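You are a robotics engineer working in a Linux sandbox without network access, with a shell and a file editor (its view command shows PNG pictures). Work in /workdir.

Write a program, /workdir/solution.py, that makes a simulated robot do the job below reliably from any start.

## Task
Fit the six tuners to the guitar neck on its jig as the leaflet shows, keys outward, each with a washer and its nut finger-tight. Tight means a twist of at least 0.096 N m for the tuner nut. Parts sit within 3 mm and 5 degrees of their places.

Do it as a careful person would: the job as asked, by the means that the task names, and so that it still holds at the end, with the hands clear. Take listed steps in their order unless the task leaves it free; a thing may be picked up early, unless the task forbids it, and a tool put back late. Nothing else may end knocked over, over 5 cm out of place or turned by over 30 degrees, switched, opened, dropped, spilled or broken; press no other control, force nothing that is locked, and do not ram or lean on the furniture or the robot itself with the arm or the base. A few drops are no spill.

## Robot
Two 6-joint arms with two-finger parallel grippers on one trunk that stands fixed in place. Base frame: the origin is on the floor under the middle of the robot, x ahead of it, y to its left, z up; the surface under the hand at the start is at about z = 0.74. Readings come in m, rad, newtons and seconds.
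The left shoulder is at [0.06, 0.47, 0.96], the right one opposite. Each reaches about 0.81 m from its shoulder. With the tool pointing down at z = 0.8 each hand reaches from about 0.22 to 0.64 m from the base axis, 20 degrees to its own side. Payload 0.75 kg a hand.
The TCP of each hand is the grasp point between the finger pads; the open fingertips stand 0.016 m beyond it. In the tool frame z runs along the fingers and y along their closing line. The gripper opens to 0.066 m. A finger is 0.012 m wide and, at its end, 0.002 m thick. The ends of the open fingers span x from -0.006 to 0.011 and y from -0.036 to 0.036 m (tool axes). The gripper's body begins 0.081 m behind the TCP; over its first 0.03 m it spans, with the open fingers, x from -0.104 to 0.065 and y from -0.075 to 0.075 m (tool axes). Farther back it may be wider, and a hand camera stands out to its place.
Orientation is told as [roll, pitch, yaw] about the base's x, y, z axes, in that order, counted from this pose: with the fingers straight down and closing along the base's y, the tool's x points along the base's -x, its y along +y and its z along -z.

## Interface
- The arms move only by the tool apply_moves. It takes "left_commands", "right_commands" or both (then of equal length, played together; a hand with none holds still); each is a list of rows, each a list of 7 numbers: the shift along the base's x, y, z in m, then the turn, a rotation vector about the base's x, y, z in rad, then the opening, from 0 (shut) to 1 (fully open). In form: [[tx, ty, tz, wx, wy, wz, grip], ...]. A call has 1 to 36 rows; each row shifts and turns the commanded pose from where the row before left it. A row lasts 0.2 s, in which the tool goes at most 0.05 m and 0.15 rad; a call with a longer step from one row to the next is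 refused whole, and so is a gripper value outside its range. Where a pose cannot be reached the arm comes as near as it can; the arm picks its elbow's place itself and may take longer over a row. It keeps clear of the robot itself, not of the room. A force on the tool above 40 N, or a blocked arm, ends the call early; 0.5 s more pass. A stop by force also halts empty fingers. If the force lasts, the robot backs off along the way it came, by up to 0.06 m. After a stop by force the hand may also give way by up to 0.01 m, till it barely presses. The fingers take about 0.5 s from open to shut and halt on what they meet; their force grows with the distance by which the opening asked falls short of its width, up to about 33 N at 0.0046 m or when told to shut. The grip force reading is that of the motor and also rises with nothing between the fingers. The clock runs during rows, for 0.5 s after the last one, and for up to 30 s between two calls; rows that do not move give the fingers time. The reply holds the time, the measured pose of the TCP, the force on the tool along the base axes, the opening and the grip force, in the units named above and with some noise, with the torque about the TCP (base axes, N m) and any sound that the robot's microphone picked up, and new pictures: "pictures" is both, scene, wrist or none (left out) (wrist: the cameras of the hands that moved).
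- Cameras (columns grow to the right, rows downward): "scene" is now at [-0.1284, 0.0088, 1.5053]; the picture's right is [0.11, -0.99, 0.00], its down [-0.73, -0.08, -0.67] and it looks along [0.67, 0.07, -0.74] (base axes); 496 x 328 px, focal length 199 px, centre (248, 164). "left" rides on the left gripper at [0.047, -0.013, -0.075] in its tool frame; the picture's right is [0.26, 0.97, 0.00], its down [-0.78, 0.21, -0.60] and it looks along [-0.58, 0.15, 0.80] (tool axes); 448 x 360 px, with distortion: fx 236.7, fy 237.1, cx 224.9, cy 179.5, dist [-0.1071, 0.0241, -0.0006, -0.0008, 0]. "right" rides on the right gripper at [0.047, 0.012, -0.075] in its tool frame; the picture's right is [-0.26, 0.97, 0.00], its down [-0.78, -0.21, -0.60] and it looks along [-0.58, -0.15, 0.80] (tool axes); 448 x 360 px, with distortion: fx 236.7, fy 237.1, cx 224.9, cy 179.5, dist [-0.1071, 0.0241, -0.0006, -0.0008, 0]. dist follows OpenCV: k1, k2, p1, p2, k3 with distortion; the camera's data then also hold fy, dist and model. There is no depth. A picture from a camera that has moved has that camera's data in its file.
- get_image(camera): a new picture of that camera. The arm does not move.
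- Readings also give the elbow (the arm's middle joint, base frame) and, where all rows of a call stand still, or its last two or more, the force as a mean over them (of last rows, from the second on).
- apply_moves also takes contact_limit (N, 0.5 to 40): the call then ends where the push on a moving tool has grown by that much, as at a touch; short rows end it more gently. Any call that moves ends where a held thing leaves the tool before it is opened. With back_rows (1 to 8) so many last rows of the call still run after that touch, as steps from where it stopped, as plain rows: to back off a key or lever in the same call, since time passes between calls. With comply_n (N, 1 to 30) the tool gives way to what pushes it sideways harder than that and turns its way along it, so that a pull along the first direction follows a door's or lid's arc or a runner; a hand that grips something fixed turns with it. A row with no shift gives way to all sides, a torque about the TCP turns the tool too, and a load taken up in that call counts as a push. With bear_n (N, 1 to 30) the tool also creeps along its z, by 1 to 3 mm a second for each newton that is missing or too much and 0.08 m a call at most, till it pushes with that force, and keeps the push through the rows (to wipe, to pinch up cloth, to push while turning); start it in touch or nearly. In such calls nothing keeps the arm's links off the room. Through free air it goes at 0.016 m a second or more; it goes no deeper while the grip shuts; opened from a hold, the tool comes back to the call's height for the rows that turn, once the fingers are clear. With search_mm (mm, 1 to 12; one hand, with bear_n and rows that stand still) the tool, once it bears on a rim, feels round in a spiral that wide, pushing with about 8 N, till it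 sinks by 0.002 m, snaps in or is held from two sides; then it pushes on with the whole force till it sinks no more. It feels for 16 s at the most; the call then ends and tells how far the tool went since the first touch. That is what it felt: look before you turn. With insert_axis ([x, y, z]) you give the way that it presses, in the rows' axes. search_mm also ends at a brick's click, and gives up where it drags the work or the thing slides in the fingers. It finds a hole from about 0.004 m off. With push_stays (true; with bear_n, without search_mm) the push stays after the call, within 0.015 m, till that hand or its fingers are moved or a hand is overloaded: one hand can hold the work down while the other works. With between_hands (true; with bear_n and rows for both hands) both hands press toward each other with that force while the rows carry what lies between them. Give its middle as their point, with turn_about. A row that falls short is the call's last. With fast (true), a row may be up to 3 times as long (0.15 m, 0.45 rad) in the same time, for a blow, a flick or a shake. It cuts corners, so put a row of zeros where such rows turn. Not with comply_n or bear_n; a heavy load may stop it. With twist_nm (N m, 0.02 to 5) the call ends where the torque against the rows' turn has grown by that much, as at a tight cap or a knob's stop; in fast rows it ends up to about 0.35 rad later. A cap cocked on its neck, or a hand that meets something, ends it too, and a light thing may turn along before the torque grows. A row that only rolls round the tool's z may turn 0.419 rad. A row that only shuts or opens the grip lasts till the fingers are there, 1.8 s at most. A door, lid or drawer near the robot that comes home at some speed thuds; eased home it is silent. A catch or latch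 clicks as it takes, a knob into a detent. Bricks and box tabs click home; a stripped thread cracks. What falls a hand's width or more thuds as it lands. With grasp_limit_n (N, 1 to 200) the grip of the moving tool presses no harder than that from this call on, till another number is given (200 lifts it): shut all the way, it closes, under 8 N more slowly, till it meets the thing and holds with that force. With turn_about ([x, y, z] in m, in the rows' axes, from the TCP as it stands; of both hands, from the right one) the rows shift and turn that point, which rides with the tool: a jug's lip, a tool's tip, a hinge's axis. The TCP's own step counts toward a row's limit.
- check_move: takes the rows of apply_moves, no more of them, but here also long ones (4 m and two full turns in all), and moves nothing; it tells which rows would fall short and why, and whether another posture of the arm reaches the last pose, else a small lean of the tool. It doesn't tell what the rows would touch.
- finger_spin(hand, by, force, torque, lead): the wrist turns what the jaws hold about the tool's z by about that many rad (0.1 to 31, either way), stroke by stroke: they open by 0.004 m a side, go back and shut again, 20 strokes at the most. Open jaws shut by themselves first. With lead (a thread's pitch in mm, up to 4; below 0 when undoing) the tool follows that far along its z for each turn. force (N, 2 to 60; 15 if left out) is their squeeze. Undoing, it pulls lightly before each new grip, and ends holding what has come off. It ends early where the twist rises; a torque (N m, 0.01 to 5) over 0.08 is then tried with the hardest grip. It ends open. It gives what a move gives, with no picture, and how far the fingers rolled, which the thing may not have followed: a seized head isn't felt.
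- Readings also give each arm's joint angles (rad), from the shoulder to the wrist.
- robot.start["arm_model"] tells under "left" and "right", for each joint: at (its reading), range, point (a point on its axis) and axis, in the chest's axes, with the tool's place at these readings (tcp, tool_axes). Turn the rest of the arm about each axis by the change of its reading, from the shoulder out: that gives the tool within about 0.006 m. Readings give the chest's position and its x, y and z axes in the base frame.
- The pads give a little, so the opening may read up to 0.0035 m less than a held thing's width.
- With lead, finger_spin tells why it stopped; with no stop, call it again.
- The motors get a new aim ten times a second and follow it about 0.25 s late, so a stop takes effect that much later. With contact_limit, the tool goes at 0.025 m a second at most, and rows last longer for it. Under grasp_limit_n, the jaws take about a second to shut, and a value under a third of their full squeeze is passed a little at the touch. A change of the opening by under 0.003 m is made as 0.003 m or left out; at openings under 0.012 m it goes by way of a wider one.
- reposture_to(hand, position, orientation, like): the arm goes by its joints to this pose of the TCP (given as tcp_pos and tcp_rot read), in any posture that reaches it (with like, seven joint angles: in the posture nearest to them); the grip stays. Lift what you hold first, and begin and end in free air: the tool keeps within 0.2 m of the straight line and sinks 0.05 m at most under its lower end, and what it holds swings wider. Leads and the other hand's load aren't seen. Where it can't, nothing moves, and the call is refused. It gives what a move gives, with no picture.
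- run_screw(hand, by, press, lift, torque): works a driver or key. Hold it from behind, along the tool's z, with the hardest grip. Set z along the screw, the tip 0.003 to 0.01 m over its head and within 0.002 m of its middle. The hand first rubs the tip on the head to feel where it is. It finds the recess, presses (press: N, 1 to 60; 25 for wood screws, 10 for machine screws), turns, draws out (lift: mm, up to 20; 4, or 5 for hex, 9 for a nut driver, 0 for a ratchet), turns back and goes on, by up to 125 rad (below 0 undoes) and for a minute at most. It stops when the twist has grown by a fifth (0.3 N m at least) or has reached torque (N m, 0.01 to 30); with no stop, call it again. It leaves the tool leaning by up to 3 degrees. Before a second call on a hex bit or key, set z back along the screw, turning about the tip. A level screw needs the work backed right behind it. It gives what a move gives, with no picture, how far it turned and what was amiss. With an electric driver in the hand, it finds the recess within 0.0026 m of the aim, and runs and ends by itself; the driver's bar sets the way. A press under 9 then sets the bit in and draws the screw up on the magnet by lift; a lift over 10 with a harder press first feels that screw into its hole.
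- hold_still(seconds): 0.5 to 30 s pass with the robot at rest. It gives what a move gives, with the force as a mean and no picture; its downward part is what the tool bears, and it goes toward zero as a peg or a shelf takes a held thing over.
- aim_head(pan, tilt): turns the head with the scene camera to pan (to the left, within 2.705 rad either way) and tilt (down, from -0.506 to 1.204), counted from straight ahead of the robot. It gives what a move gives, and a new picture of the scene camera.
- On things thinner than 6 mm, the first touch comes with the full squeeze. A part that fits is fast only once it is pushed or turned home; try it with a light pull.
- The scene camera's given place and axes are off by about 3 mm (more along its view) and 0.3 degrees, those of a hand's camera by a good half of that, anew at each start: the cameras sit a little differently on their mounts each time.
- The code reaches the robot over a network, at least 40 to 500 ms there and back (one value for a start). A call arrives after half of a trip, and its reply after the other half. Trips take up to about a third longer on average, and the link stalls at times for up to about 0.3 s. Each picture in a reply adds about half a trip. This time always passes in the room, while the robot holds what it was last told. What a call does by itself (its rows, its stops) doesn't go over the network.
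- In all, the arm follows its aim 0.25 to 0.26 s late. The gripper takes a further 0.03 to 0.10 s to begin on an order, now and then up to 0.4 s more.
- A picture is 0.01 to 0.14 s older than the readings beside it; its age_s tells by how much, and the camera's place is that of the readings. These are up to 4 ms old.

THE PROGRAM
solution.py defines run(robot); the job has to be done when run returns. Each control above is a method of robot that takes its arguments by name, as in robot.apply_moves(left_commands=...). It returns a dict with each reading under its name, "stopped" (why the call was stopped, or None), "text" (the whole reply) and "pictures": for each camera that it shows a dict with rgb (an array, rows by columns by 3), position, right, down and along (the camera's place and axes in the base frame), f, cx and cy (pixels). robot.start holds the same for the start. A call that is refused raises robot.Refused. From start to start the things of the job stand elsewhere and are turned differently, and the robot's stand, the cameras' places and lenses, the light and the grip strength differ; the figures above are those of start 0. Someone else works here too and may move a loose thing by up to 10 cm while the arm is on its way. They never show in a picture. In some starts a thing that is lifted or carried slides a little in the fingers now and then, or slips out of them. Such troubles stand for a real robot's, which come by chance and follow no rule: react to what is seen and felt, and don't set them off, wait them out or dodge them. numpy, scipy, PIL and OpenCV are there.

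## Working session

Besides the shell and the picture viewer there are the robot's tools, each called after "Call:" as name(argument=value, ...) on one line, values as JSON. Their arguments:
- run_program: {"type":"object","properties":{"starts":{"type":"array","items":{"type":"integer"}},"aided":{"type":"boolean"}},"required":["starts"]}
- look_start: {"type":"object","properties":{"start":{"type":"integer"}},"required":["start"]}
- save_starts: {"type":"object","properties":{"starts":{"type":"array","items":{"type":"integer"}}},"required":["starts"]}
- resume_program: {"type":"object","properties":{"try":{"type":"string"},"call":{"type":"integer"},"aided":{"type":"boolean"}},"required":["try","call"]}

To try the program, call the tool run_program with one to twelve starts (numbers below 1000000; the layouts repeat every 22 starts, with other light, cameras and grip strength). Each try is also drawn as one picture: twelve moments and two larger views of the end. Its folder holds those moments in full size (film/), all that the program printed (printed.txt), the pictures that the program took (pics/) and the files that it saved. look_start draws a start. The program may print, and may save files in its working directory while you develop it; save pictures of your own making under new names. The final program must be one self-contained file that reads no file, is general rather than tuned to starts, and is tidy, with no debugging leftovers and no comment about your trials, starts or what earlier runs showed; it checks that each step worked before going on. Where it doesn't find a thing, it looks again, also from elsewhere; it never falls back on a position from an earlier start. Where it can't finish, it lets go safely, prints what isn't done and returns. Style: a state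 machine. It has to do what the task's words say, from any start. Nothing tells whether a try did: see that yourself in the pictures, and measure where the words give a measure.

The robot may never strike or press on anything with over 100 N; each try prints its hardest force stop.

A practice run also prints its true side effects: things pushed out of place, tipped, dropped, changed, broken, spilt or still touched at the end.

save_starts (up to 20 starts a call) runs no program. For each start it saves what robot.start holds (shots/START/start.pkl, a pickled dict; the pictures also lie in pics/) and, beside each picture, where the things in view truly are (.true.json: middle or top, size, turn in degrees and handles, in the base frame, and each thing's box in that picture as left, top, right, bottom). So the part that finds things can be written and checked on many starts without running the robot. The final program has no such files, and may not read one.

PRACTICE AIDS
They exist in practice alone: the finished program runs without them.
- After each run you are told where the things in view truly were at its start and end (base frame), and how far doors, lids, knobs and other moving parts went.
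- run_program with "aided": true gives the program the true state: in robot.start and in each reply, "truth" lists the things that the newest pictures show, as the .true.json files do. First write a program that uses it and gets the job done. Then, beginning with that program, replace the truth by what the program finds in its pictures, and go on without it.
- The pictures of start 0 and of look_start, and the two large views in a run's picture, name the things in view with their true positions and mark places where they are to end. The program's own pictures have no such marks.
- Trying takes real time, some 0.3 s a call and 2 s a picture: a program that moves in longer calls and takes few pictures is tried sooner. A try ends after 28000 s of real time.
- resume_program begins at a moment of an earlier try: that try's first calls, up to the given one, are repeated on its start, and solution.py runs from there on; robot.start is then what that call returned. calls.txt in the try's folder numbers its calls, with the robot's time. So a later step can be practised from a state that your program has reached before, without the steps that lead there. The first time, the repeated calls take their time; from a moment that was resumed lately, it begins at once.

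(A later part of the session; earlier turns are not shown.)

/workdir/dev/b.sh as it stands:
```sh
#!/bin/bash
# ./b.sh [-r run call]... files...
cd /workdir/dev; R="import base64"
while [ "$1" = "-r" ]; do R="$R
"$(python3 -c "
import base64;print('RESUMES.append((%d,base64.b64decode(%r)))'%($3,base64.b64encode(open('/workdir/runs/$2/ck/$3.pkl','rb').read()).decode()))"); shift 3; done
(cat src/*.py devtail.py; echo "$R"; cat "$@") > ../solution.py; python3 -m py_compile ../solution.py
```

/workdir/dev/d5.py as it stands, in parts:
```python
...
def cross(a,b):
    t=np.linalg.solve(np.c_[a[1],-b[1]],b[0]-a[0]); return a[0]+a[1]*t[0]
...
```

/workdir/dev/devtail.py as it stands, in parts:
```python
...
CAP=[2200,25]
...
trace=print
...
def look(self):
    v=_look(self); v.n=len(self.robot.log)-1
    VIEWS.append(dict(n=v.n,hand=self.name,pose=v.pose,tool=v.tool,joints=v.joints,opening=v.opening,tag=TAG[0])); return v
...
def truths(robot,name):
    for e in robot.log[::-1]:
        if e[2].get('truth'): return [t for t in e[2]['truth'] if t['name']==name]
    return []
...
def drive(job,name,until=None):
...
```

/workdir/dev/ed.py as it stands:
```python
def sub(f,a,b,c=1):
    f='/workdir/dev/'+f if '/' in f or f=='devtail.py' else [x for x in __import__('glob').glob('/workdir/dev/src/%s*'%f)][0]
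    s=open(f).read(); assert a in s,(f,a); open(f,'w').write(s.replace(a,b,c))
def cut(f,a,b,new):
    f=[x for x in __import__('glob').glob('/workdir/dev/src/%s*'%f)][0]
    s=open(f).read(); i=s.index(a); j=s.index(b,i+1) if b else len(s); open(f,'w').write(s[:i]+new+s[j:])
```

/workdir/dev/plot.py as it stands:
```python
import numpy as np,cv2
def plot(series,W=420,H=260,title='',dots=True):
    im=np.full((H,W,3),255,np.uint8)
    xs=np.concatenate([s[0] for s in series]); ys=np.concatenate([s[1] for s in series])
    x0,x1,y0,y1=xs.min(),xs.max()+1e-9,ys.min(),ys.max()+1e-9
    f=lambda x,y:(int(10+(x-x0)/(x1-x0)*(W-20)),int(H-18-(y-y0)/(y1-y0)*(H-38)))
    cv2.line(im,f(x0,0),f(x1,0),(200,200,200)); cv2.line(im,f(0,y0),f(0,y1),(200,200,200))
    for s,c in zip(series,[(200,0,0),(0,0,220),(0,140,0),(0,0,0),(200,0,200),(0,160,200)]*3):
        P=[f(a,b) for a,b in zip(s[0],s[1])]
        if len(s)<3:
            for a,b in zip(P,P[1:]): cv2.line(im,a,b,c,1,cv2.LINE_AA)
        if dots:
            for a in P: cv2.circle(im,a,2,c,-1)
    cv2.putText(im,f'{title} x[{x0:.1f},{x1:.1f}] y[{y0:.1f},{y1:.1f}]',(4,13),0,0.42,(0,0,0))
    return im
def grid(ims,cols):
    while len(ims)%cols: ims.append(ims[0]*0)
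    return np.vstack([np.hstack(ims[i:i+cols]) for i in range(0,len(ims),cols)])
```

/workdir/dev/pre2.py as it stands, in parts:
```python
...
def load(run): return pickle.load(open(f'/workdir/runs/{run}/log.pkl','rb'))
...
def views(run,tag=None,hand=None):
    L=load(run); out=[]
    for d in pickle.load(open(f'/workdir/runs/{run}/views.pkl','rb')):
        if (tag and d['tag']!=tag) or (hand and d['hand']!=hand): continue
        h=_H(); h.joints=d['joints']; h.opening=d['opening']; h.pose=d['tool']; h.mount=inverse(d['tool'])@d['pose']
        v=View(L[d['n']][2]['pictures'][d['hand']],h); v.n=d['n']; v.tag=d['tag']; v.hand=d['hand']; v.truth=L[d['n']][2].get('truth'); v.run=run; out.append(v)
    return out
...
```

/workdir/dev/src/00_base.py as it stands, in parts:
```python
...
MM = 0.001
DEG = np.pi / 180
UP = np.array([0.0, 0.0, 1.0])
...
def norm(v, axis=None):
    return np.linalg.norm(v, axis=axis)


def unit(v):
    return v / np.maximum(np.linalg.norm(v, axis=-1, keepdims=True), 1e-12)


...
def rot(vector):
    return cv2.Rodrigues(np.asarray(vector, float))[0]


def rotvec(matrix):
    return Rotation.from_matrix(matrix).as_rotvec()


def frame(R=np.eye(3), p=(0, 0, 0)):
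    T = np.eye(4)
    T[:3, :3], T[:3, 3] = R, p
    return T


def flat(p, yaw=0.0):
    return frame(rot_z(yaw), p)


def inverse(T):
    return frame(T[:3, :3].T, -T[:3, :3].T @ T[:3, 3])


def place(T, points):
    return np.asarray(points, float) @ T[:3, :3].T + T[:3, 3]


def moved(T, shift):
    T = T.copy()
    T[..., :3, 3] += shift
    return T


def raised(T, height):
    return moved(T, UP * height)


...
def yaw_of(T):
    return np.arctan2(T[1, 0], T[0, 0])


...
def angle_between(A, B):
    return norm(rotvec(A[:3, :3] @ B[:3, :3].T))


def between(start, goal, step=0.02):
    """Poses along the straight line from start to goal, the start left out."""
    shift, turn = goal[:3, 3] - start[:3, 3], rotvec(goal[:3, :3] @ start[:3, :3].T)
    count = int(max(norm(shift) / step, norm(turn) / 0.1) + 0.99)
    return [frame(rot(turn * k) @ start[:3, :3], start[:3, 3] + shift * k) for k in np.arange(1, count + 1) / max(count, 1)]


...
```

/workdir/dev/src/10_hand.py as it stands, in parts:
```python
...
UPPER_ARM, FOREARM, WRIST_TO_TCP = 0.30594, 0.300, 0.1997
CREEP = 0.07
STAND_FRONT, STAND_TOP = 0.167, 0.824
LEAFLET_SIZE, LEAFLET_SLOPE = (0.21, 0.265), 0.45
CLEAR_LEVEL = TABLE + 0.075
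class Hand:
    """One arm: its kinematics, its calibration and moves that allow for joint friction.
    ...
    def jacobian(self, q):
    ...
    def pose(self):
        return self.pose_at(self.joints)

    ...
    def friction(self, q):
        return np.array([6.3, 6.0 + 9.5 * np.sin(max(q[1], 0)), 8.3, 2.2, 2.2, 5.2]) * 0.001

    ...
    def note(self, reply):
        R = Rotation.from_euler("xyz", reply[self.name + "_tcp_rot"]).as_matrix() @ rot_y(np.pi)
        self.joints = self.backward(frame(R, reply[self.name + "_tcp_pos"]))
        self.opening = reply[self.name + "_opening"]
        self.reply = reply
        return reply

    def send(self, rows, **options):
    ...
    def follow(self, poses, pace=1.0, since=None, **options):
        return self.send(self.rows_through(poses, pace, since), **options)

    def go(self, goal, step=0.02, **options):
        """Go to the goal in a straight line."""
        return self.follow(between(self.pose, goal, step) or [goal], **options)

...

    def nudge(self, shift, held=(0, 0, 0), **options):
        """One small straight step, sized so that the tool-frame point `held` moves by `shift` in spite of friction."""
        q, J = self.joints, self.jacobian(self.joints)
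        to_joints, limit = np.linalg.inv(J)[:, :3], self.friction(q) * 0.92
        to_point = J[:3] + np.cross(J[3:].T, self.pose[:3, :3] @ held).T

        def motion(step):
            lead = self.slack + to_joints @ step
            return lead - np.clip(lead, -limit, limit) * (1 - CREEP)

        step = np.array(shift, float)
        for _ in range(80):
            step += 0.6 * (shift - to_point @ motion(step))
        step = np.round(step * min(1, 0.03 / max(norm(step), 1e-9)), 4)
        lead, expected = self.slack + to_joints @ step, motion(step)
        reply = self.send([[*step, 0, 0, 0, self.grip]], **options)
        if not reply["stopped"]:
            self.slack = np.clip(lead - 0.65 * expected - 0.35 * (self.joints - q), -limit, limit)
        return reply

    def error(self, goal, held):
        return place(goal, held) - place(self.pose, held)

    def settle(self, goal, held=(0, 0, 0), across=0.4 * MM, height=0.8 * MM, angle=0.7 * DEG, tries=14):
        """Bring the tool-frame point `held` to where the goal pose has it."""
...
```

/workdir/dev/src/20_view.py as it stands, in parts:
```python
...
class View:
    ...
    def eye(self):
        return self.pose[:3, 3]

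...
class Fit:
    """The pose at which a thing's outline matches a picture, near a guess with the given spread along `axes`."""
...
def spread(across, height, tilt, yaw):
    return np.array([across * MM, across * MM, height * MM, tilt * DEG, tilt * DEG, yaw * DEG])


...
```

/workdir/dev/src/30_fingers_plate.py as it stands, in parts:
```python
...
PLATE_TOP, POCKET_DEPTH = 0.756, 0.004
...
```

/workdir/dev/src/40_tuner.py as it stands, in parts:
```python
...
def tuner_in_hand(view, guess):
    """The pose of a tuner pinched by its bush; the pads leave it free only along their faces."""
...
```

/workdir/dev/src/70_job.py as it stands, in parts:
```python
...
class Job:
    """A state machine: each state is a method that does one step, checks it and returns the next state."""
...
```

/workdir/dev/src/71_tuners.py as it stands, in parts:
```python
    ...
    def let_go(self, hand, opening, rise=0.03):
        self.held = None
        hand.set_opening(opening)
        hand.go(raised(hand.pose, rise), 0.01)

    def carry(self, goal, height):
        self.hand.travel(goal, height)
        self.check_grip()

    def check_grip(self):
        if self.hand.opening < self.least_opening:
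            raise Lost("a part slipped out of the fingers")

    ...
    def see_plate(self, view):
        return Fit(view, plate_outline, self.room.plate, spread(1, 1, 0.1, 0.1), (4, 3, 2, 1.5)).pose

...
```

```bash
cd /workdir/dev; cat > k1.py <<'E'
from pre2 import *
class R: pass
D=[];
for s in (0,10,11,13,19):
    L=load('049_start%d'%s); r=R(); r.start=L[0][2]
    for name in ('left','right'):
        h=Hand(r,name); prev=None
        for n,k,o in L[1:]:
            if name+'_tcp_pos' not in o or n!='apply_moves': continue
            rows=k.get(name+'_commands')
            if rows is None: continue
            h.note(o); q=h.joints.copy(); J=h.jacobian(q); tau=J.T@np.r_[o[name+'_ft_force'],o[name+'_moment']]
            rows=np.array(rows)
            if prev is not None and len(rows)==1 and not np.any(rows[0,3:6]) and np.any(rows[0,:3]):
                daim=np.linalg.inv(J)[:,:3]@rows[0,:3]
                D.append((daim-(q-prev[0]),tau-prev[1],q-prev[0],np.full(6,s),daim))
            prev=q,tau
    del L
D=np.array(D); pickle.dump(D,open('k1.pkl','wb'))
for j in range(6):
    x,y=D[:,0,j],D[:,1,j]
    print(j,len(x),'K=%.1f'%(-(x@y)/(x@x)),'rms x %.1f mrad'%(x.std()*1e3),'corr %.2f'%np.corrcoef(x,y)[0,1],[round(-(x[m]@y[m])/(x[m]@x[m]),1) for m in [D[:,3,0]==s for s in (0,10,11,13,19)]])
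E
python3 k1.py
```

```text
0 1205 K=90.3 rms x 6.5 mrad corr -0.63 [np.float64(84.3), np.float64(97.8), np.float64(110.4), np.float64(90.2), np.float64(68.6)]
1 1205 K=-58.8 rms x 7.5 mrad corr 0.29 [np.float64(-54.7), np.float64(-47.6), np.float64(-97.6), np.float64(-43.5), np.float64(-69.0)]
2 1205 K=271.9 rms x 9.7 mrad corr -0.86 [np.float64(274.8), np.float64(292.5), np.float64(291.3), np.float64(247.7), np.float64(257.0)]
3 1205 K=-20.5 rms x 4.0 mrad corr 0.35 [np.float64(-36.3), np.float64(-21.3), np.float64(-31.5), np.float64(-15.2), np.float64(-11.0)]
4 1205 K=-174.7 rms x 4.0 mrad corr 0.34 [np.float64(-227.1), np.float64(-203.4), np.float64(-178.3), np.float64(-106.5), np.float64(-150.4)]
5 1205 K=9.3 rms x 6.9 mrad corr -0.75 [np.float64(11.1), np.float64(8.4), np.float64(10.4), np.float64(8.4), np.float64(11.9)]
```

```bash
cd /workdir/dev; cat > k2.py <<'E'
from pre2 import *
class R: pass
D=[];
for s in (0,10,11,13,19):
    L=load('049_start%d'%s); r=R(); r.start=L[0][2]
    for name in ('left','right'):
        h=Hand(r,name); prev=None
        for n,k,o in L[1:]:
            if name+'_tcp_pos' not in o or n!='apply_moves': continue
            rows=k.get(name+'_commands')
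            if rows is None: continue
            h.note(o); q=h.joints.copy(); J=h.jacobian(q); W=np.r_[o[name+'_ft_force'],o[name+'_moment']]; tau=J.T@W
            rows=np.array(rows)
            if prev is not None and len(rows)<4 and norm(rows[:,:3].sum(0))<0.03 and norm(rows[:,3:6].sum(0))<0.04 and np.any(rows[:,:6]) and q[2]>0.8:
                daim=np.linalg.inv(J)@rows[:,:6].sum(0)
                D.append((daim-(q-prev[0]),tau-prev[1],q-prev[0],q,daim,W-prev[2],J@(daim-(q-prev[0]))))
            prev=q,tau,W
    del L
D=np.array(D); pickle.dump(D,open('k2.pkl','wb')); print(len(D))
X,Y=D[:,0],D[:,1]
B=np.linalg.lstsq(X,-Y,rcond=None)[0]; print(B.T.round(0)); print('res',(X@B+Y).std(0),'of',Y.std(0))
E
python3 k2.py
```

```text
757
[[ 94. -11.  14.  -3.  16. -21.]
 [ 18. 103. 148.  19.  40. -13.]
 [ 34. -11. 296.   6. 150. -31.]
 [ -2.  -1.  -8.  25.  -3.  33.]
 [ 25. -55. 147.  -3.  89. -25.]
 [  1.  -0.   0.  16.   1.  16.]]
res [0.63 0.84 1.13 0.19 0.73 0.04] of [0.87 1.37 2.97 0.26 1.79 0.09]
```

```bash
cd /workdir/dev; cat > k3.py <<'E'
from pre2 import *
import re
class R: pass
K=np.array([43,265,227,10.4,37.1,10.4])
for s in (0,10,11,13,19,2):
    run='049_start%d'%s; txt=open(f'/workdir/runs/{run}/out.txt').read()
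    V=views(run,'seat_tuner'); seen=set()
    for m in re.finditer(r'== slide_tuner \[(\d+)\]\n   heights.*\n   touch \[(.*?)\] (.*)',txt):
        n=int(m.group(1)); name,hands,st=pickle.load(open(f'/workdir/runs/{run}/ck/{n}.pkl','rb'))
        hs=hands[st['hand'][1]]; h=Hand.__new__(Hand); vars(h).update(hs); held=st['held']
        v=[v for v in V if v.n<=n][-1]
        f=Fit(v,whole_tuner_outline,v.tool@held,spread(2,3,1,2),(4,3,2,1.5,1.5))
        P=Fit(v,plate_outline,st['room'][2]['plate'],spread(2,3,.1,.1),(4,3,2,1.5))
        d=f.pose[:3,3]-(v.tool@held)[:3,3]
        touch=[float(x) for x in m.group(2).split()]
        print(s,st['seat'],h.name,'touch z %.1f'%touch[2],m.group(3),'free fit dz %.1f'%(d[2]*1e3),'-> %.1f'%(touch[2]+d[2]*1e3),f.count,'%.2f'%f.share,'plate dz %.1f'%((P.pose[2,3]-st['room'][2]['plate'][2,3])*1e3),P.count)
        if st['seat'] in seen: continue
        seen.add(st['seat'])
        J=h.jacobian(h.joints); Jp=J[:3]+np.cross(J[3:].T,h.pose[:3,:3]@held[:3,3]).T
        rad=unit((h.pose[:3,3]-h.shoulder)*[1,1,0]); A=np.array([rad,np.cross(UP,rad),UP])
        C=A@Jp@np.diag(1/K)@Jp.T@A.T
        print('      q',h.joints,'rad %.0f'%(np.arctan2(rad[1],rad[0])/DEG),'C',(C*1e3).round(1).tolist())
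E
python3 k3.py
```

```text
0 0 right touch z 1.1 [(11, 90.0, 754)] free fit dz -1.4 -> -0.3 59 0.86 plate dz -0.3 65
      q [0.67 1.15 0.82 0.07 0.69 2.71] rad 39 C [[1.8, -0.0, 1.6], [-0.0, 12.3, 0.0], [1.6, 0.0, 2.5]]
0 0 right touch z -1.1 [(10, 91.0, 754)] free fit dz -0.6 -> -1.7 58 0.88 plate dz 0.1 43
0 2 right touch z 1.3 [(10, 91.0, 754)] free fit dz -1.5 -> -0.2 61 0.86 plate dz -0.2 70
      q [0.57 1.08 0.97 0.43 0.62 2.37] rad 36 C [[1.8, -0.2, 1.6], [-0.2, 11.3, 0.3], [1.6, 0.3, 2.5]]
0 2 right touch z 2.3 [(11, 90.0, 756)] free fit dz -1.2 -> 1.1 61 0.82 plate dz -0.0 83
0 2 right touch z -0.5 [(9, 92.0, 754)] free fit dz -1.3 -> -1.7 65 0.87 plate dz -0.5 66
0 2 right touch z -0.2 [(11, 88.0, 753)] free fit dz -0.7 -> -0.9 62 0.85 plate dz -0.4 81
0 2 right touch z 1.4 [(10, 90.0, 756)] free fit dz -0.7 -> 0.7 60 0.81 plate dz -0.1 70
0 2 right touch z -0.3 [(10, 90.0, 753)] free fit dz -1.1 -> -1.4 61 0.87 plate dz -0.1 76
0 2 right touch z -1.1 [(11, 89.0, 753)] free fit dz -0.2 -> -1.3 69 0.86 plate dz -0.1 79
0 2 right touch z 0.5 [(13, 90.0, 751)] free fit dz -0.8 -> -0.3 68 0.87 plate dz 0.2 67
0 1 right touch z 0.3 [(12, -91.0, 754)] free fit dz -0.2 -> 0.1 88 0.85 plate dz 0.4 39
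      q [ 0.6   1.18  0.75  0.55  0.98 -0.81] rad 42 C [[2.0, 0.1, 1.5], [0.1, 12.0, 1.2], [1.5, 1.2, 2.7]]
0 1 right touch z 0.2 [] free fit dz -0.0 -> 0.2 90 0.87 plate dz 0.1 32
0 1 right touch z 0.5 [] free fit dz -0.1 -> 0.4 88 0.85 plate dz 0.6 35
10 0 left touch z 0.7 [(11, 91.0, 754)] free fit dz -0.4 -> 0.2 39 0.65 plate dz -0.3 75
      q [-0.86  0.97  1.12  0.31  1.25  0.53] rad -42 C [[2.4, 0.7, 0.8], [0.7, 9.5, 1.1], [0.8, 1.1, 1.5]]
10 0 left touch z -0.2 [(11, 89.0, 753)] free fit dz -0.9 -> -1.1 47 0.80 plate dz -0.0 88
10 1 left touch z -0.3 [(10, -92.0, 754)] free fit dz 0.2 -> -0.1 78 0.74 plate dz 0.6 62
      q [-0.99  0.83  1.41  0.46  1.09 -1.74] rad -46 C [[2.6, 0.8, 0.9], [0.8, 7.7, 1.0], [0.9, 1.0, 1.3]]
10 2 right touch z 1.7 [(10, 90.0, 752)] free fit dz -1.9 -> -0.2 46 0.73 plate dz 0.2 45
      q [0.93 1.27 0.62 0.47 0.73 2.6 ] rad 58 C [[1.6, -0.1, 1.7], [-0.1, 13.3, 0.6], [1.7, 0.6, 3.1]]
10 2 right touch z -0.2 [(12, 91.0, 754)] free fit dz -2.0 -> -2.2 49 0.77 plate dz 0.3 65
10 2 right touch z 1.9 [(10, 91.0, 756)] free fit dz 0.4 -> 2.4 44 0.77 plate dz 0.2 68
10 2 right touch z 0.2 [(11, 87.0, 751)] free fit dz 0.3 -> 0.5 46 0.79 plate dz 0.3 47
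10 2 right touch z -0.1 [(13, 90.0, 754)] free fit dz 0.6 -> 0.5 46 0.87 plate dz 0.2 67
10 3 right touch z 0.6 [(11, -91.0, 753)] free fit dz 0.2 -> 0.8 79 0.75 plate dz 0.1 63
      q [ 1.01  1.19  0.72  0.38  0.77 -0.4 ] rad 62 C [[1.7, -0.1, 1.6], [-0.1, 12.7, 0.6], [1.6, 0.6, 2.7]]
10 3 right touch z 2.2 [(12, -89.0, 751)] free fit dz 0.1 -> 2.4 82 0.77 plate dz 0.7 50
10 3 right touch z 1.9 [(13, -88.0, 755)] free fit dz 0.1 -> 2.0 75 0.71 plate dz 0.4 68
10 3 right touch z 0.9 [(12, -91.0, 750)] free fit dz 0.0 -> 0.9 85 0.81 plate dz 0.9 50
10 3 right touch z 0.6 [(13, -90.0, 753)] free fit dz 0.1 -> 0.8 74 0.70 plate dz 0.1 62
10 4 right touch z 0.8 [(10, 91.0, 754)] free fit dz -1.3 -> -0.5 55 0.82 plate dz -0.1 54
      q [0.97 1.1  0.94 0.13 0.53 2.75] rad 57 C [[1.6, -0.1, 1.7], [-0.1, 11.6, 0.0], [1.7, 0.0, 2.7]]
11 0 right touch z -2.8 [(9, 91.0, 754)] free fit dz 0.6 -> -2.2 54 0.82 plate dz 0.4 70
      q [0.88 1.   1.08 0.11 0.74 2.52] rad 52 C [[2.0, 0.0, 1.4], [0.0, 10.5, 0.1], [1.4, 0.1, 2.0]]
11 1 right touch z -1.9 [(10, -90.0, 754)] free fit dz 0.9 -> -1.0 46 0.65 plate dz -0.0 72
      q [0.92 1.13 0.77 0.16 1.25 2.23] rad 56 C [[2.1, 0.2, 0.9], [0.2, 11.9, 0.7], [0.9, 0.7, 1.7]]
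11 1 right touch z -0.5 [] free fit dz 1.0 -> 0.5 52 0.73 plate dz -0.6 68
11 1 right touch z -2.0 [] free fit dz 0.5 -> -1.5 50 0.71 plate dz -0.4 49
11 1 right touch z -2.0 [(8, -93.0, 754)] free fit dz 0.1 -> -1.9 49 0.72 plate dz -0.2 72
11 2 right touch z -1.1 [(9, 91.0, 754)] free fit dz 0.2 -> -0.9 61 0.69 plate dz 0.3 71
      q [ 0.89  1.02  1.   -0.06  0.99 -1.39] rad 50 C [[2.2, -0.0, 1.1], [-0.0, 11.0, -0.2], [1.1, -0.2, 1.7]]
11 4 right touch z -1.8 [(10, 91.0, 754)] free fit dz 0.5 -> -1.4 64 0.74 plate dz 0.3 30
      q [ 0.85  0.91  1.2  -0.05  0.88 -1.43] rad 48 C [[2.2, 0.0, 1.1], [0.0, 9.7, -0.2], [1.1, -0.2, 1.5]]
11 3 right touch z -1.1 [(11, -90.0, 753)] free fit dz 0.0 -> -1.1 39 0.62 plate dz 0.1 33
      q [0.82 0.96 1.17 0.39 0.97 1.97] rad 54 C [[2.4, 0.3, 1.2], [0.3, 9.5, 0.9], [1.2, 0.9, 1.7]]
11 5 right touch z -2.5 [(11, -91.0, 753)] free fit dz -0.1 -> -2.6 20 0.77 plate dz 0.6 48
      q [0.69 0.78 1.7  1.38 0.6  1.26] rad 51 C [[1.9, -0.6, 1.4], [-0.6, 7.1, 0.4], [1.4, 0.4, 1.9]]
13 0 left touch z 1.6 [(15, 88.0, 754)] free fit dz -0.4 -> 1.2 72 0.88 plate dz 0.2 94
      q [-0.67  1.05  1.13 -0.27  0.24 -2.69] rad -39 C [[1.5, 0.3, 1.8], [0.3, 10.7, 0.2], [1.8, 0.2, 2.9]]
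13 0 left touch z -1.5 [(6, 90.0, 750)] free fit dz -0.5 -> -2.0 73 0.91 plate dz 0.0 120
13 0 left touch z -0.1 [(10, 91.0, 751)] free fit dz -1.1 -> -1.2 62 0.90 plate dz 0.3 94
13 0 left touch z 0.1 [(12, 90.0, 751)] free fit dz 0.3 -> 0.3 56 0.77 plate dz -0.1 111
13 0 left touch z -2.0 [(11, 91.0, 751)] free fit dz 0.6 -> -1.4 37 0.80 plate dz 0.4 73
13 0 left touch z 0.2 [(12, 88.0, 753)] free fit dz -0.7 -> -0.5 71 0.91 plate dz 0.2 125
13 2 right touch z 2.0 [(11, 91.0, 754)] free fit dz -1.4 -> 0.5 43 0.83 plate dz -0.3 66
      q [ 0.78  1.32  0.54 -0.01  0.67  2.67] rad 44 C [[1.5, -0.1, 1.6], [-0.1, 13.7, -0.0], [1.6, -0.0, 3.0]]
13 2 right touch z 1.4 [(10, 92.0, 754)] free fit dz -1.4 -> 0.0 43 0.77 plate dz -0.2 46
13 1 left touch z 2.1 [(17, -86.0, 751)] free fit dz 0.4 -> 2.6 64 0.61 plate dz -0.0 60
      q [-0.74  1.26  0.53  0.03  1.18 -0.84] rad -42 C [[1.9, 0.1, 1.1], [0.1, 13.2, -0.1], [1.1, -0.1, 1.9]]
13 1 left touch z 2.9 [(17, -86.0, 752)] free fit dz 0.2 -> 3.1 66 0.63 plate dz -0.2 66
13 1 left touch z 2.7 [(6, -86.0, 753)] free fit dz 0.5 -> 3.2 74 0.73 plate dz -0.6 52
19 0 left touch z -1.1 [(11, 92.0, 754)] free fit dz 0.0 -> -1.1 69 0.80 plate dz 0.3 99
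      q [-0.9   1.07  0.9   0.32  1.05  2.29] rad -46 C [[2.2, 0.2, 1.2], [0.2, 11.3, 1.0], [1.2, 1.0, 2.0]]
19 1 right touch z -0.5 [(11, -90.0, 753)] free fit dz 1.0 -> 0.6 78 0.72 plate dz 0.2 65
      q [0.94 1.1  0.89 0.2  0.7  0.01] rad 56 C [[1.9, -0.1, 1.5], [-0.1, 11.8, 0.3], [1.5, 0.3, 2.4]]
19 2 right touch z 0.2 [(11, 91.0, 753)] free fit dz 0.6 -> 0.8 50 0.85 plate dz -0.4 65
      q [ 0.88  1.15  0.76 -0.01  0.89  2.63] rad 50 C [[1.9, -0.0, 1.4], [-0.0, 12.5, -0.1], [1.4, -0.1, 2.2]]
19 4 right touch z -0.3 [(9, 90.0, 754)] free fit dz -0.3 -> -0.6 52 0.84 plate dz 0.2 50
      q [0.8  1.04 1.01 0.16 0.74 2.47] rad 48 C [[2.0, -0.0, 1.5], [-0.0, 11.0, 0.2], [1.5, 0.2, 2.1]]
19 4 right touch z -0.9 [(12, 88.0, 753)] free fit dz -0.4 -> -1.3 53 0.74 plate dz 0.0 86
19 4 right touch z 0.3 [(10, 91.0, 754)] free fit dz -0.8 -> -0.4 59 0.81 plate dz 0.2 59
19 4 right touch z -3.0 [(7, 89.0, 752)] free fit dz -0.6 -> -3.7 56 0.77 plate dz -0.0 49
19 4 right touch z 0.6 [(19, 90.0, 752)] free fit dz 0.3 -> 0.9 59 0.75 plate dz 0.2 49
19 4 right touch z -1.4 [(10, 90.0, 752)] free fit dz -0.4 -> -1.8 49 0.75 plate dz -0.3 54
19 4 right touch z 2.6 [(10, 89.0, 756)] free fit dz -1.2 -> 1.4 53 0.79 plate dz 0.1 68
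19 4 right touch z 2.7 [(18, 89.0, 751)] free fit dz -1.5 -> 1.2 50 0.72 plate dz 0.2 43
19 3 right touch z -0.1 [(11, -90.0, 753)] free fit dz -0.1 -> -0.2 36 0.57 plate dz 0.4 45
      q [0.83 1.19 0.71 0.37 1.12 2.12] rad 54 C [[2.1, 0.3, 1.3], [0.3, 12.2, 1.2], [1.3, 1.2, 2.3]]
2 0 left touch z 1.0 [(10, 90.0, 753)] free fit dz -1.7 -> -0.7 72 0.74 plate dz 0.2 91
      q [-0.71  0.91  1.18  0.16  1.01 -2.58] rad -38 C [[2.3, 0.2, 1.0], [0.2, 9.8, 0.4], [1.0, 0.4, 1.4]]
2 0 left touch z -1.3 [(13, 88.0, 753)] free fit dz -0.3 -> -1.6 82 0.80 plate dz 0.3 81
2 0 left touch z -1.3 [] free fit dz -0.4 -> -1.7 85 0.83 plate dz 0.5 77
2 1 left touch z -1.5 [(9, -89.0, 752)] free fit dz -0.0 -> -1.5 81 0.74 plate dz -0.3 53
      q [-0.83  0.86  1.29  0.29  1.04 -1.88] rad -42 C [[2.3, 0.4, 0.8], [0.4, 8.8, 0.6], [0.8, 0.6, 1.3]]
2 1 left touch z 0.0 [(11, -90.0, 753)] free fit dz -0.1 -> -0.1 84 0.76 plate dz 0.0 52
2 2 right touch z 1.3 [] free fit dz -0.2 -> 1.1 37 0.76 plate dz -0.6 44
      q [0.86 1.31 0.62 0.71 0.59 2.41] rad 55 C [[1.3, -0.3, 1.6], [-0.3, 13.4, 0.4], [1.6, 0.4, 3.4]]
2 2 right touch z -1.1 [(11, 89.0, 753)] free fit dz 0.3 -> -0.8 41 0.87 plate dz -0.4 47
2 2 right touch z -1.4 [] free fit dz 0.1 -> -1.4 34 0.69 plate dz -0.3 42
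2 2 right touch z -0.8 [] free fit dz 0.2 -> -0.6 39 0.80 plate dz -0.5 44
2 2 right touch z -1.0 [(10, 90.0, 754)] free fit dz -0.1 -> -1.1 37 0.77 plate dz -0.2 50
2 3 right touch z 2.6 [(11, -93.0, 758)] free fit dz 0.9 -> 3.6 19 0.58 plate dz -1.3 49
      q [0.91 1.24 0.66 0.57 0.75 2.48] rad 58 C [[1.6, -0.1, 1.7], [-0.1, 13.3, 0.7], [1.7, 0.7, 3.2]]
2 3 right touch z -1.1 [(12, -92.0, 749)] free fit dz -1.7 -> -2.9 22 0.69 plate dz -0.6 54
```

```bash
cd /workdir/dev
python3 - <<'E'
from ed import *
sub('10','CREEP = 0.07\n','CREEP = 0.07\nSTIFFNESS = np.array([43, 265, 227, 10.4, 37.1, 10.4])\n')
sub('10','''    def nudge(self, shift''','''    def point_jacobian(self, held):
        J = self.jacobian(self.joints)
        return J[:3] + np.cross(J[3:].T, self.pose[:3, :3] @ held).T

    def give(self, held):
        """The matrix that turns a force on the tool-frame point into how far the soft joints let it yield."""
        J = self.point_jacobian(held)
        return J / STIFFNESS @ J.T

    def nudge(self, shift''')
sub('10','''        q, J = self.joints, self.jacobian(self.joints)
        to_joints, limit = np.linalg.inv(J)[:, :3], self.friction(q) * 0.92
        to_point = J[:3] + np.cross(J[3:].T, self.pose[:3, :3] @ held).T
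''','''        q, to_point = self.joints, self.point_jacobian(held)
        to_joints, limit = np.linalg.inv(self.jacobian(q))[:, :3], self.friction(q) * 0.92
''')
E
cat > x1.py <<'E'
CAP[0]=520
REC=[]
def near(self,p):
    t=[t for t in truths(self.robot,'tuner') if norm(np.array(t['centre'][:2])-p[:2])<0.03]
    t=min(t,key=lambda t:norm(np.array(t['centre'][:2])-p[:2])) if t else None
    return (t['tilt'],t['yaw'],round(t['foot_top_z'][0]*1e3),round(t['foot_top_z'][1]*1e3)) if t else (np.nan,)*4
PARAMS=[(4.5,1.3,0.9,1.2,3.0),(4.5,2.0,1.3,1.5,3.0),(6,1.3,0.9,1.2,3.0),(4.5,1.3,0.6,2.0,4.0)]
def seat_tuner(self):
    room, hand = self.room, self.hand
    self.par=PARAMS[(self.attempt+self.seat)%len(PARAMS)]
    rim = raised(room.seat(self.seat), POCKET_DEPTH)
    corner=np.sign(place(inverse(rim),hand.shoulder))*[1,1,0]
    self.way = rim[:3, :3] @ corner
    pose = rim @ frame(rot(np.cross(UP, corner) * self.par[0]*DEG))
    hover = UP * 0.010 - self.way * 0.009
    if self.attempt == 0:
        self.carry(moved(pose @ inverse(self.held), hover), CLEAR_LEVEL + 0.02)
    else:
        hand.go(moved(pose @ inverse(self.held), hover))
    for turn in range(6):
        view = hand.look()
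        fit = tuner_in_hand(view, hand.pose @ self.held)
        d = inverse(hand.pose @ self.held) @ fit.pose
        trace("in hand", fit.count, round(fit.share, 2), d[:3, 3] * 1e3, rotvec(d[:3, :3]) / DEG) if turn == 0 else 0
        if fit.share > 0.45 and (turn == 0 or norm(d[:3, 3]) > 1.2 * MM or angle_between(d, np.eye(4)) > 3 * DEG):
            self.held = inverse(hand.pose) @ fit.pose
        self.goal = self.see_plate(view) @ inverse(room.plate) @ pose @ inverse(self.held)
        twist = rotvec(self.goal[:3, :3] @ hand.pose[:3, :3].T)
        if abs(twist[2]) < 0.7 * DEG and norm(twist[:2]) < 1.3 * DEG:
            break
        hand.go(moved(self.goal, hover))
        self.check_grip()
    return self.slide_tuner
def slide_tuner(self):
    hand, foot, way = self.hand, self.held[:3, 3], self.way
    tilt,fr,ft,fz0,fz1=self.par
    seat=self.room.seat(self.seat); rec=[]
    def log(tag):
        T=hand.pose@self.held
        rec.append((tag,self.robot.n,-hand.error(self.goal, foot)*1e3*np.r_[np.sign(way[:2]),1],rotvec((T@inverse(seat))[:3,:3])/DEG,near(self,place(T,[0.0145,0,0])),hand.joints.copy()))
    inward=unit(way); side=np.cross(UP,inward)
    hand.settle(moved(self.goal, UP*0.009-way*0.009), foot, across=1.5*MM, height=1.5*MM, angle=np.pi); log('start')
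    for _ in range(2):
        hand.nudge((inward-UP)*2*MM+side*(side@hand.error(self.goal,foot))*0.7,foot); log('pre')
    asked=place(hand.pose,foot); C=hand.give(foot)
    tangent=np.cross(UP,unit((hand.shoulder-asked)*[1,1,0])); 
    Jp=hand.point_jacobian(foot); waist=Jp[:,0]*hand.slack[0]; asked=asked+waist
    for k in range(8):
        sw=0 if k<2 else (-1)**k
        F=inward*fr+side*ft*sw-UP*np.interp(k,[3,7],[fz0,fz1])
        if k<2:
            lead=C@(-unit((asked-hand.shoulder)*[1,1,0])*fr-UP*fz0); lead=lead*min(1,0.005*(k+1)/norm(lead))+waist
        else:
            lead=C@F+Jp[:,0]*np.sign(Jp[:,0]@F)*0.0058
        new=place(hand.pose,foot)+lead
        n=int(norm(new-asked)/0.012)+1
        hand.send([[*(new-asked)/n,0,0,0,hand.grip]]*n); asked=new; log('push%d'%k)
    # set upright
    Ji=np.linalg.inv(hand.jacobian(hand.joints))[:,:3]
    hand.slack=hand.friction(hand.joints)*0.9*np.sign(Ji@(inward-UP)); hand.slack[0]=np.sign(Jp[:,0]@F)*0.0058
    since=moved(self.goal,asked-Jp[:,0]*hand.slack[0]-place(self.goal,foot))
    target=place(hand.pose,foot)+C@(inward*0.6-UP*2.5)
    upright=flat(target,yaw_of(seat))@inverse(self.held)
    hand.follow(between(since,upright,0.003),since=since); log('upright')
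    self.check_grip()
    REC.append(dict(seat=self.seat,hand=hand.name,attempt=self.attempt,par=self.par,rec=rec,way=way,C=C)); pickle.dump(REC,open('rec.pkl','wb'))
    t=rec[-1][4]
    if self.attempt>=2 and t[2]<=752 and t[0]<8:
        rest=flat(place(hand.pose,foot),yaw_of(seat))@inverse(self.held)
        hand.follow([rest],since=upright)
        self.let_go(hand,0.024)
        return self.check_tuner
    hand.follow([raised(hand.pose, 0.004), raised(hand.pose, 0.01)], since=upright)
    return self.retry_tuner
Job.seat_tuner=seat_tuner; Job.slide_tuner=slide_tuner
TRIAL_YAWS=(0,)*7
@dev
def run(job,name):
    drive(job,name,'find_neck')
E
./b.sh x1.py; grep -n "choose_tuner" ../runs/049_start*/out.txt | awk -F: '!s[$1]++'
```

```text
../runs/049_start0/out.txt:13:== choose_tuner [60]
../runs/049_start10/out.txt:13:== choose_tuner [40]
../runs/049_start11/out.txt:13:== choose_tuner [38]
../runs/049_start13/out.txt:13:== choose_tuner [60]
../runs/049_start19/out.txt:13:== choose_tuner [58]
../runs/049_start2/out.txt:13:== choose_tuner [40]
```

Call:
run_program(starts=[0,2,10,11,13,19], aided=true)

```text
start 0: the program ran to its end; ended at 570 s after 520 calls; force stops 0; side effects: none; picture: runs/050_start0/film.png
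truly, at the start (base frame, m): guitar neck middle [0.379, 0.163, 0.754], turned -88.0 degrees; tuner middle [0.489, -0.468, 0.762], turned -85.0 degrees; tuner middle [0.569, -0.462, 0.762], turned 33.0 degrees; fibre washer middle [0.616, -0.27, 0.761], turned -91.0 degrees; tuner middle [0.502, -0.208, 0.762], turned -17.0 degrees; fibre washer middle [0.65, -0.271, 0.761], turned -91.0 degrees; tuner middle [0.483, -0.285, 0.762], turned 69.0 degrees; fibre washer middle [0.581, -0.303, 0.761], turned -91.0 degrees; tuner middle [0.4, -0.276, 0.762], turned 143.0 degrees; fibre washer middle [0.615, -0.304, 0.761], turned -91.0 degrees; tuner middle [0.72, -0.256, 0.762], turned 58.0 degrees; fibre washer middle [0.649, -0.305, 0.761], turned -91.0 degrees; tuner nut middle [0.58, -0.337, 0.763], turned -91.0 degrees; tuner nut middle [0.614, -0.338, 0.763], turned -91.0 degrees; tuner nut middle [0.648, -0.339, 0.763], turned -91.0 degrees; tuner nut middle [0.579, -0.371, 0.763], turned -91.0 degrees
truly, at the end (base frame, m): guitar neck middle [0.379, 0.163, 0.754], turned -88.0 degrees; tuner middle [0.451, -0.171, 0.765], turned 89.0 degrees; tuner middle [0.483, -0.285, 0.762], turned 69.0 degrees; tuner middle [0.401, -0.273, 0.762], turned 140.0 degrees; peg board middle [0.614, -0.321, 0.752], turned -91.0 degrees

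start 2: the program ran to its end; ended at 508 s after 370 calls; force stops 4, the hardest at 42 N; side effects: none; picture: runs/050_start2/film.png
truly, at the start (base frame, m): guitar neck middle [0.283, 0.322, 0.754], turned -92.0 degrees; tuner middle [0.403, -0.177, 0.762], turned 25.0 degrees; fibre washer middle [0.486, -0.033, 0.761], turned -91.0 degrees; tuner middle [0.564, -0.24, 0.762], turned -36.0 degrees; tuner middle [0.282, -0.197, 0.762], turned -92.0 degrees; tuner middle [0.386, -0.044, 0.762], turned -172.0 degrees; fibre washer middle [0.485, -0.067, 0.761], turned -91.0 degrees; tuner middle [0.301, -0.072, 0.762], turned -109.0 degrees; tuner middle [0.681, -0.141, 0.762], turned 30.0 degrees; tuner nut middle [0.485, -0.101, 0.763], turned -91.0 degrees; tuner nut middle [0.519, -0.135, 0.763], turned -91.0 degrees; tuner leaflet middle [0.648, 0.236, 0.873], turned -79.0 degrees
truly, at the end (base frame, m): guitar neck middle [0.283, 0.322, 0.754], turned -92.0 degrees; tuner middle [0.403, 0.154, 0.774], turned -90.0 degrees; tuner middle [0.483, 0.154, 0.773], turned 90.0 degrees; tuner middle [0.541, 0.149, 0.762], turned 100.0 degrees; tuner middle [0.483, 0.115, 0.778], turned 131.0 degrees

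start 10: the program ran to its end; ended at 589 s after 520 calls; force stops 0; side effects: nk tuner5 is still touched; picture: runs/050_start10/film.png
truly, at the start (base frame, m): guitar neck middle [0.227, 0.4, 0.754], turned -87.0 degrees; tuner middle [0.496, 0.077, 0.762], turned -12.0 degrees; fibre washer middle [0.501, -0.086, 0.761], turned -63.0 degrees; tuner middle [0.246, -0.141, 0.762], turned 138.0 degrees; fibre washer middle [0.531, -0.071, 0.761], turned -63.0 degrees; tuner middle [0.354, -0.146, 0.762], turned -164.0 degrees; fibre washer middle [0.562, -0.056, 0.761], turned -63.0 degrees; tuner middle [0.354, -0.214, 0.762], turned 136.0 degrees; fibre washer middle [0.516, -0.117, 0.761], turned -63.0 degrees; tuner middle [0.242, -0.216, 0.762], turned -148.0 degrees; fibre washer middle [0.546, -0.102, 0.761], turned -63.0 degrees; tuner middle [0.39, -0.052, 0.762], turned -136.0 degrees; fibre washer middle [0.577, -0.086, 0.761], turned -63.0 degrees; tuner nut middle [0.531, -0.147, 0.763], turned -63.0 degrees; tuner nut middle [0.562, -0.132, 0.763], turned -63.0 degrees; tuner nut middle [0.592, -0.117, 0.763], turned -63.0 degrees
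truly, at the end (base frame, m): guitar neck middle [0.227, 0.4, 0.754], turned -87.0 degrees; tuner middle [0.432, 0.154, 0.774], turned 90.0 degrees; tuner middle [0.246, -0.141, 0.762], turned 138.0 degrees; tuner middle [0.354, -0.146, 0.762], turned -164.0 degrees; tuner middle [0.354, -0.214, 0.762], turned 136.0 degrees; tuner middle [0.433, 0.113, 0.78], turned 91.0 degrees; tuner middle [0.354, 0.154, 0.774], turned -89.0 degrees; peg board middle [0.554, -0.117, 0.752], turned -63.0 degrees; tuner leaflet middle [0.658, 0.325, 0.873], turned -98.0 degrees

start 11: the program ran to its end; ended at 602 s after 520 calls; force stops 0; side effects: nk tuner4 is still touched; nk tuner4 does not stay where it was left; picture: runs/050_start11/film.png
truly, at the start (base frame, m): guitar neck middle [0.245, 0.094, 0.754], turned -98.0 degrees; tuner middle [0.335, -0.425, 0.762], turned 178.0 degrees; fibre washer middle [0.429, -0.201, 0.761], turned -90.0 degrees; tuner middle [0.551, -0.128, 0.762], turned -134.0 degrees; fibre washer middle [0.463, -0.201, 0.761], turned -90.0 degrees; tuner middle [0.363, -0.215, 0.762], turned 15.0 degrees; fibre washer middle [0.497, -0.201, 0.761], turned -90.0 degrees; tuner middle [0.673, -0.192, 0.762], turned -118.0 degrees; fibre washer middle [0.429, -0.235, 0.761], turned -90.0 degrees; tuner middle [0.565, -0.288, 0.762], turned 39.0 degrees; fibre washer middle [0.463, -0.235, 0.761], turned -90.0 degrees; tuner middle [0.322, -0.356, 0.762], turned -79.0 degrees; fibre washer middle [0.497, -0.235, 0.761], turned -90.0 degrees; tuner nut middle [0.429, -0.269, 0.763], turned -90.0 degrees; tuner nut middle [0.463, -0.269, 0.763], turned -90.0 degrees; tuner nut middle [0.497, -0.269, 0.763], turned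 -90.0 degrees
truly, at the end (base frame, m): guitar neck middle [0.245, 0.094, 0.754], turned -98.0 degrees; tuner middle [0.432, 0.004, 0.774], turned 91.0 degrees; fibre washer middle [0.429, -0.201, 0.761], turned -90.0 degrees; tuner middle [0.279, -0.049, 0.762], turned -90.0 degrees; fibre washer middle [0.463, -0.201, 0.761], turned -90.0 degrees; tuner middle [0.353, 0.004, 0.774], turned -90.0 degrees; tuner middle [0.342, -0.041, 0.776], turned -106.0 degrees; fibre washer middle [0.429, -0.235, 0.761], turned -90.0 degrees; tuner middle [0.432, -0.034, 0.774], turned 90.0 degrees; tuner middle [0.432, -0.072, 0.774], turned 90.0 degrees; peg board middle [0.463, -0.252, 0.752], turned -90.0 degrees; tuner leaflet middle [0.684, 0.149, 0.873], turned -84.0 degrees; tail block middle [0.358, 0.895, 0.76], turned 0.0 degrees

start 13: the program ran to its end; ended at 718 s after 520 calls; force stops 1, the hardest at 49 N; side effects: nk tuner2 is still touched; picture: runs/050_start13/film.png
truly, at the start (base frame, m): guitar neck middle [0.374, 0.273, 0.754], turned -89.0 degrees; tuner middle [0.448, -0.324, 0.762], turned 145.0 degrees; fibre washer middle [0.543, -0.132, 0.761], turned -106.0 degrees; tuner middle [0.356, -0.085, 0.762], turned 128.0 degrees; fibre washer middle [0.576, -0.141, 0.761], turned -106.0 degrees; tuner middle [0.381, -0.15, 0.762], turned 68.0 degrees; fibre washer middle [0.609, -0.151, 0.761], turned -106.0 degrees; tuner middle [0.45, 0.142, 0.762], turned 178.0 degrees; fibre washer middle [0.534, -0.165, 0.761], turned -106.0 degrees; tuner middle [0.627, 0.165, 0.762], turned -152.0 degrees; fibre washer middle [0.566, -0.174, 0.761], turned -106.0 degrees; tuner middle [0.653, -0.324, 0.762], turned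 -23.0 degrees; fibre washer middle [0.599, -0.184, 0.761], turned -106.0 degrees; tuner nut middle [0.524, -0.197, 0.763], turned -106.0 degrees; tuner nut middle [0.557, -0.207, 0.763], turned -106.0 degrees; tuner nut middle [0.59, -0.216, 0.763], turned -106.0 degrees
truly, at the end (base frame, m): guitar neck middle [0.374, 0.273, 0.754], turned -89.0 degrees; tuner middle [0.448, -0.324, 0.762], turned 145.0 degrees; tuner middle [0.572, 0.061, 0.786], turned 89.0 degrees; tuner middle [0.381, -0.15, 0.762], turned 68.0 degrees; tuner middle [0.721, -0.015, 0.762], turned 178.0 degrees; tuner middle [0.627, 0.165, 0.762], turned -152.0 degrees; tuner middle [0.653, -0.324, 0.762], turned -23.0 degrees; fibre washer middle [0.599, -0.184, 0.761], turned -106.0 degrees; tuner nut middle [0.59, -0.216, 0.763], turned -106.0 degrees; tuner nut middle [0.58, -0.249, 0.763], turned -106.0 degrees; peg board middle [0.562, -0.19, 0.752], turned -106.0 degrees; tuner leaflet middle [0.829, 0.068, 0.873], turned -78.0 degrees

start 19: the program ran to its end; ended at 759 s after 520 calls; force stops 0; side effects: nk tuner1 is still touched; picture: runs/050_start19/film.png
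truly, at the start (base frame, m): guitar neck middle [0.294, 0.297, 0.754], turned -89.0 degrees; tuner middle [0.331, -0.305, 0.762], turned -91.0 degrees; fibre washer middle [0.476, -0.144, 0.761], turned -98.0 degrees; tuner middle [0.34, -0.099, 0.762], turned -164.0 degrees; fibre washer middle [0.51, -0.149, 0.761], turned -98.0 degrees; tuner middle [0.248, -0.061, 0.762], turned -32.0 degrees; fibre washer middle [0.544, -0.153, 0.761], turned -98.0 degrees; tuner middle [0.403, -0.162, 0.762], turned -178.0 degrees; fibre washer middle [0.472, -0.178, 0.761], turned -98.0 degrees; tuner middle [0.676, -0.074, 0.762], turned -87.0 degrees; fibre washer middle [0.506, -0.182, 0.761], turned -98.0 degrees; tuner middle [0.3, -0.214, 0.762], turned -119.0 degrees; fibre washer middle [0.539, -0.187, 0.761], turned -98.0 degrees; tuner nut middle [0.468, -0.212, 0.763], turned -98.0 degrees; tuner nut middle [0.501, -0.216, 0.763], turned -98.0 degrees; tuner nut middle [0.535, -0.22, 0.763], turned -98.0 degrees
truly, at the end (base frame, m): guitar neck middle [0.294, 0.297, 0.754], turned -89.0 degrees; tuner middle [0.487, 0.059, 0.796], turned 96.0 degrees; tuner middle [0.34, -0.099, 0.762], turned -164.0 degrees; tuner middle [0.248, -0.061, 0.764], turned -54.0 degrees; fibre washer middle [0.544, -0.153, 0.761], turned -98.0 degrees; tuner middle [0.403, -0.162, 0.762], turned -178.0 degrees; tuner middle [0.3, -0.214, 0.762], turned -119.0 degrees; fibre washer middle [0.539, -0.187, 0.761], turned -98.0 degrees; tuner leaflet middle [0.669, 0.173, 0.873], turned -87.0 degrees; peg board middle [0.503, -0.199, 0.752], turned -98.0 degrees
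```

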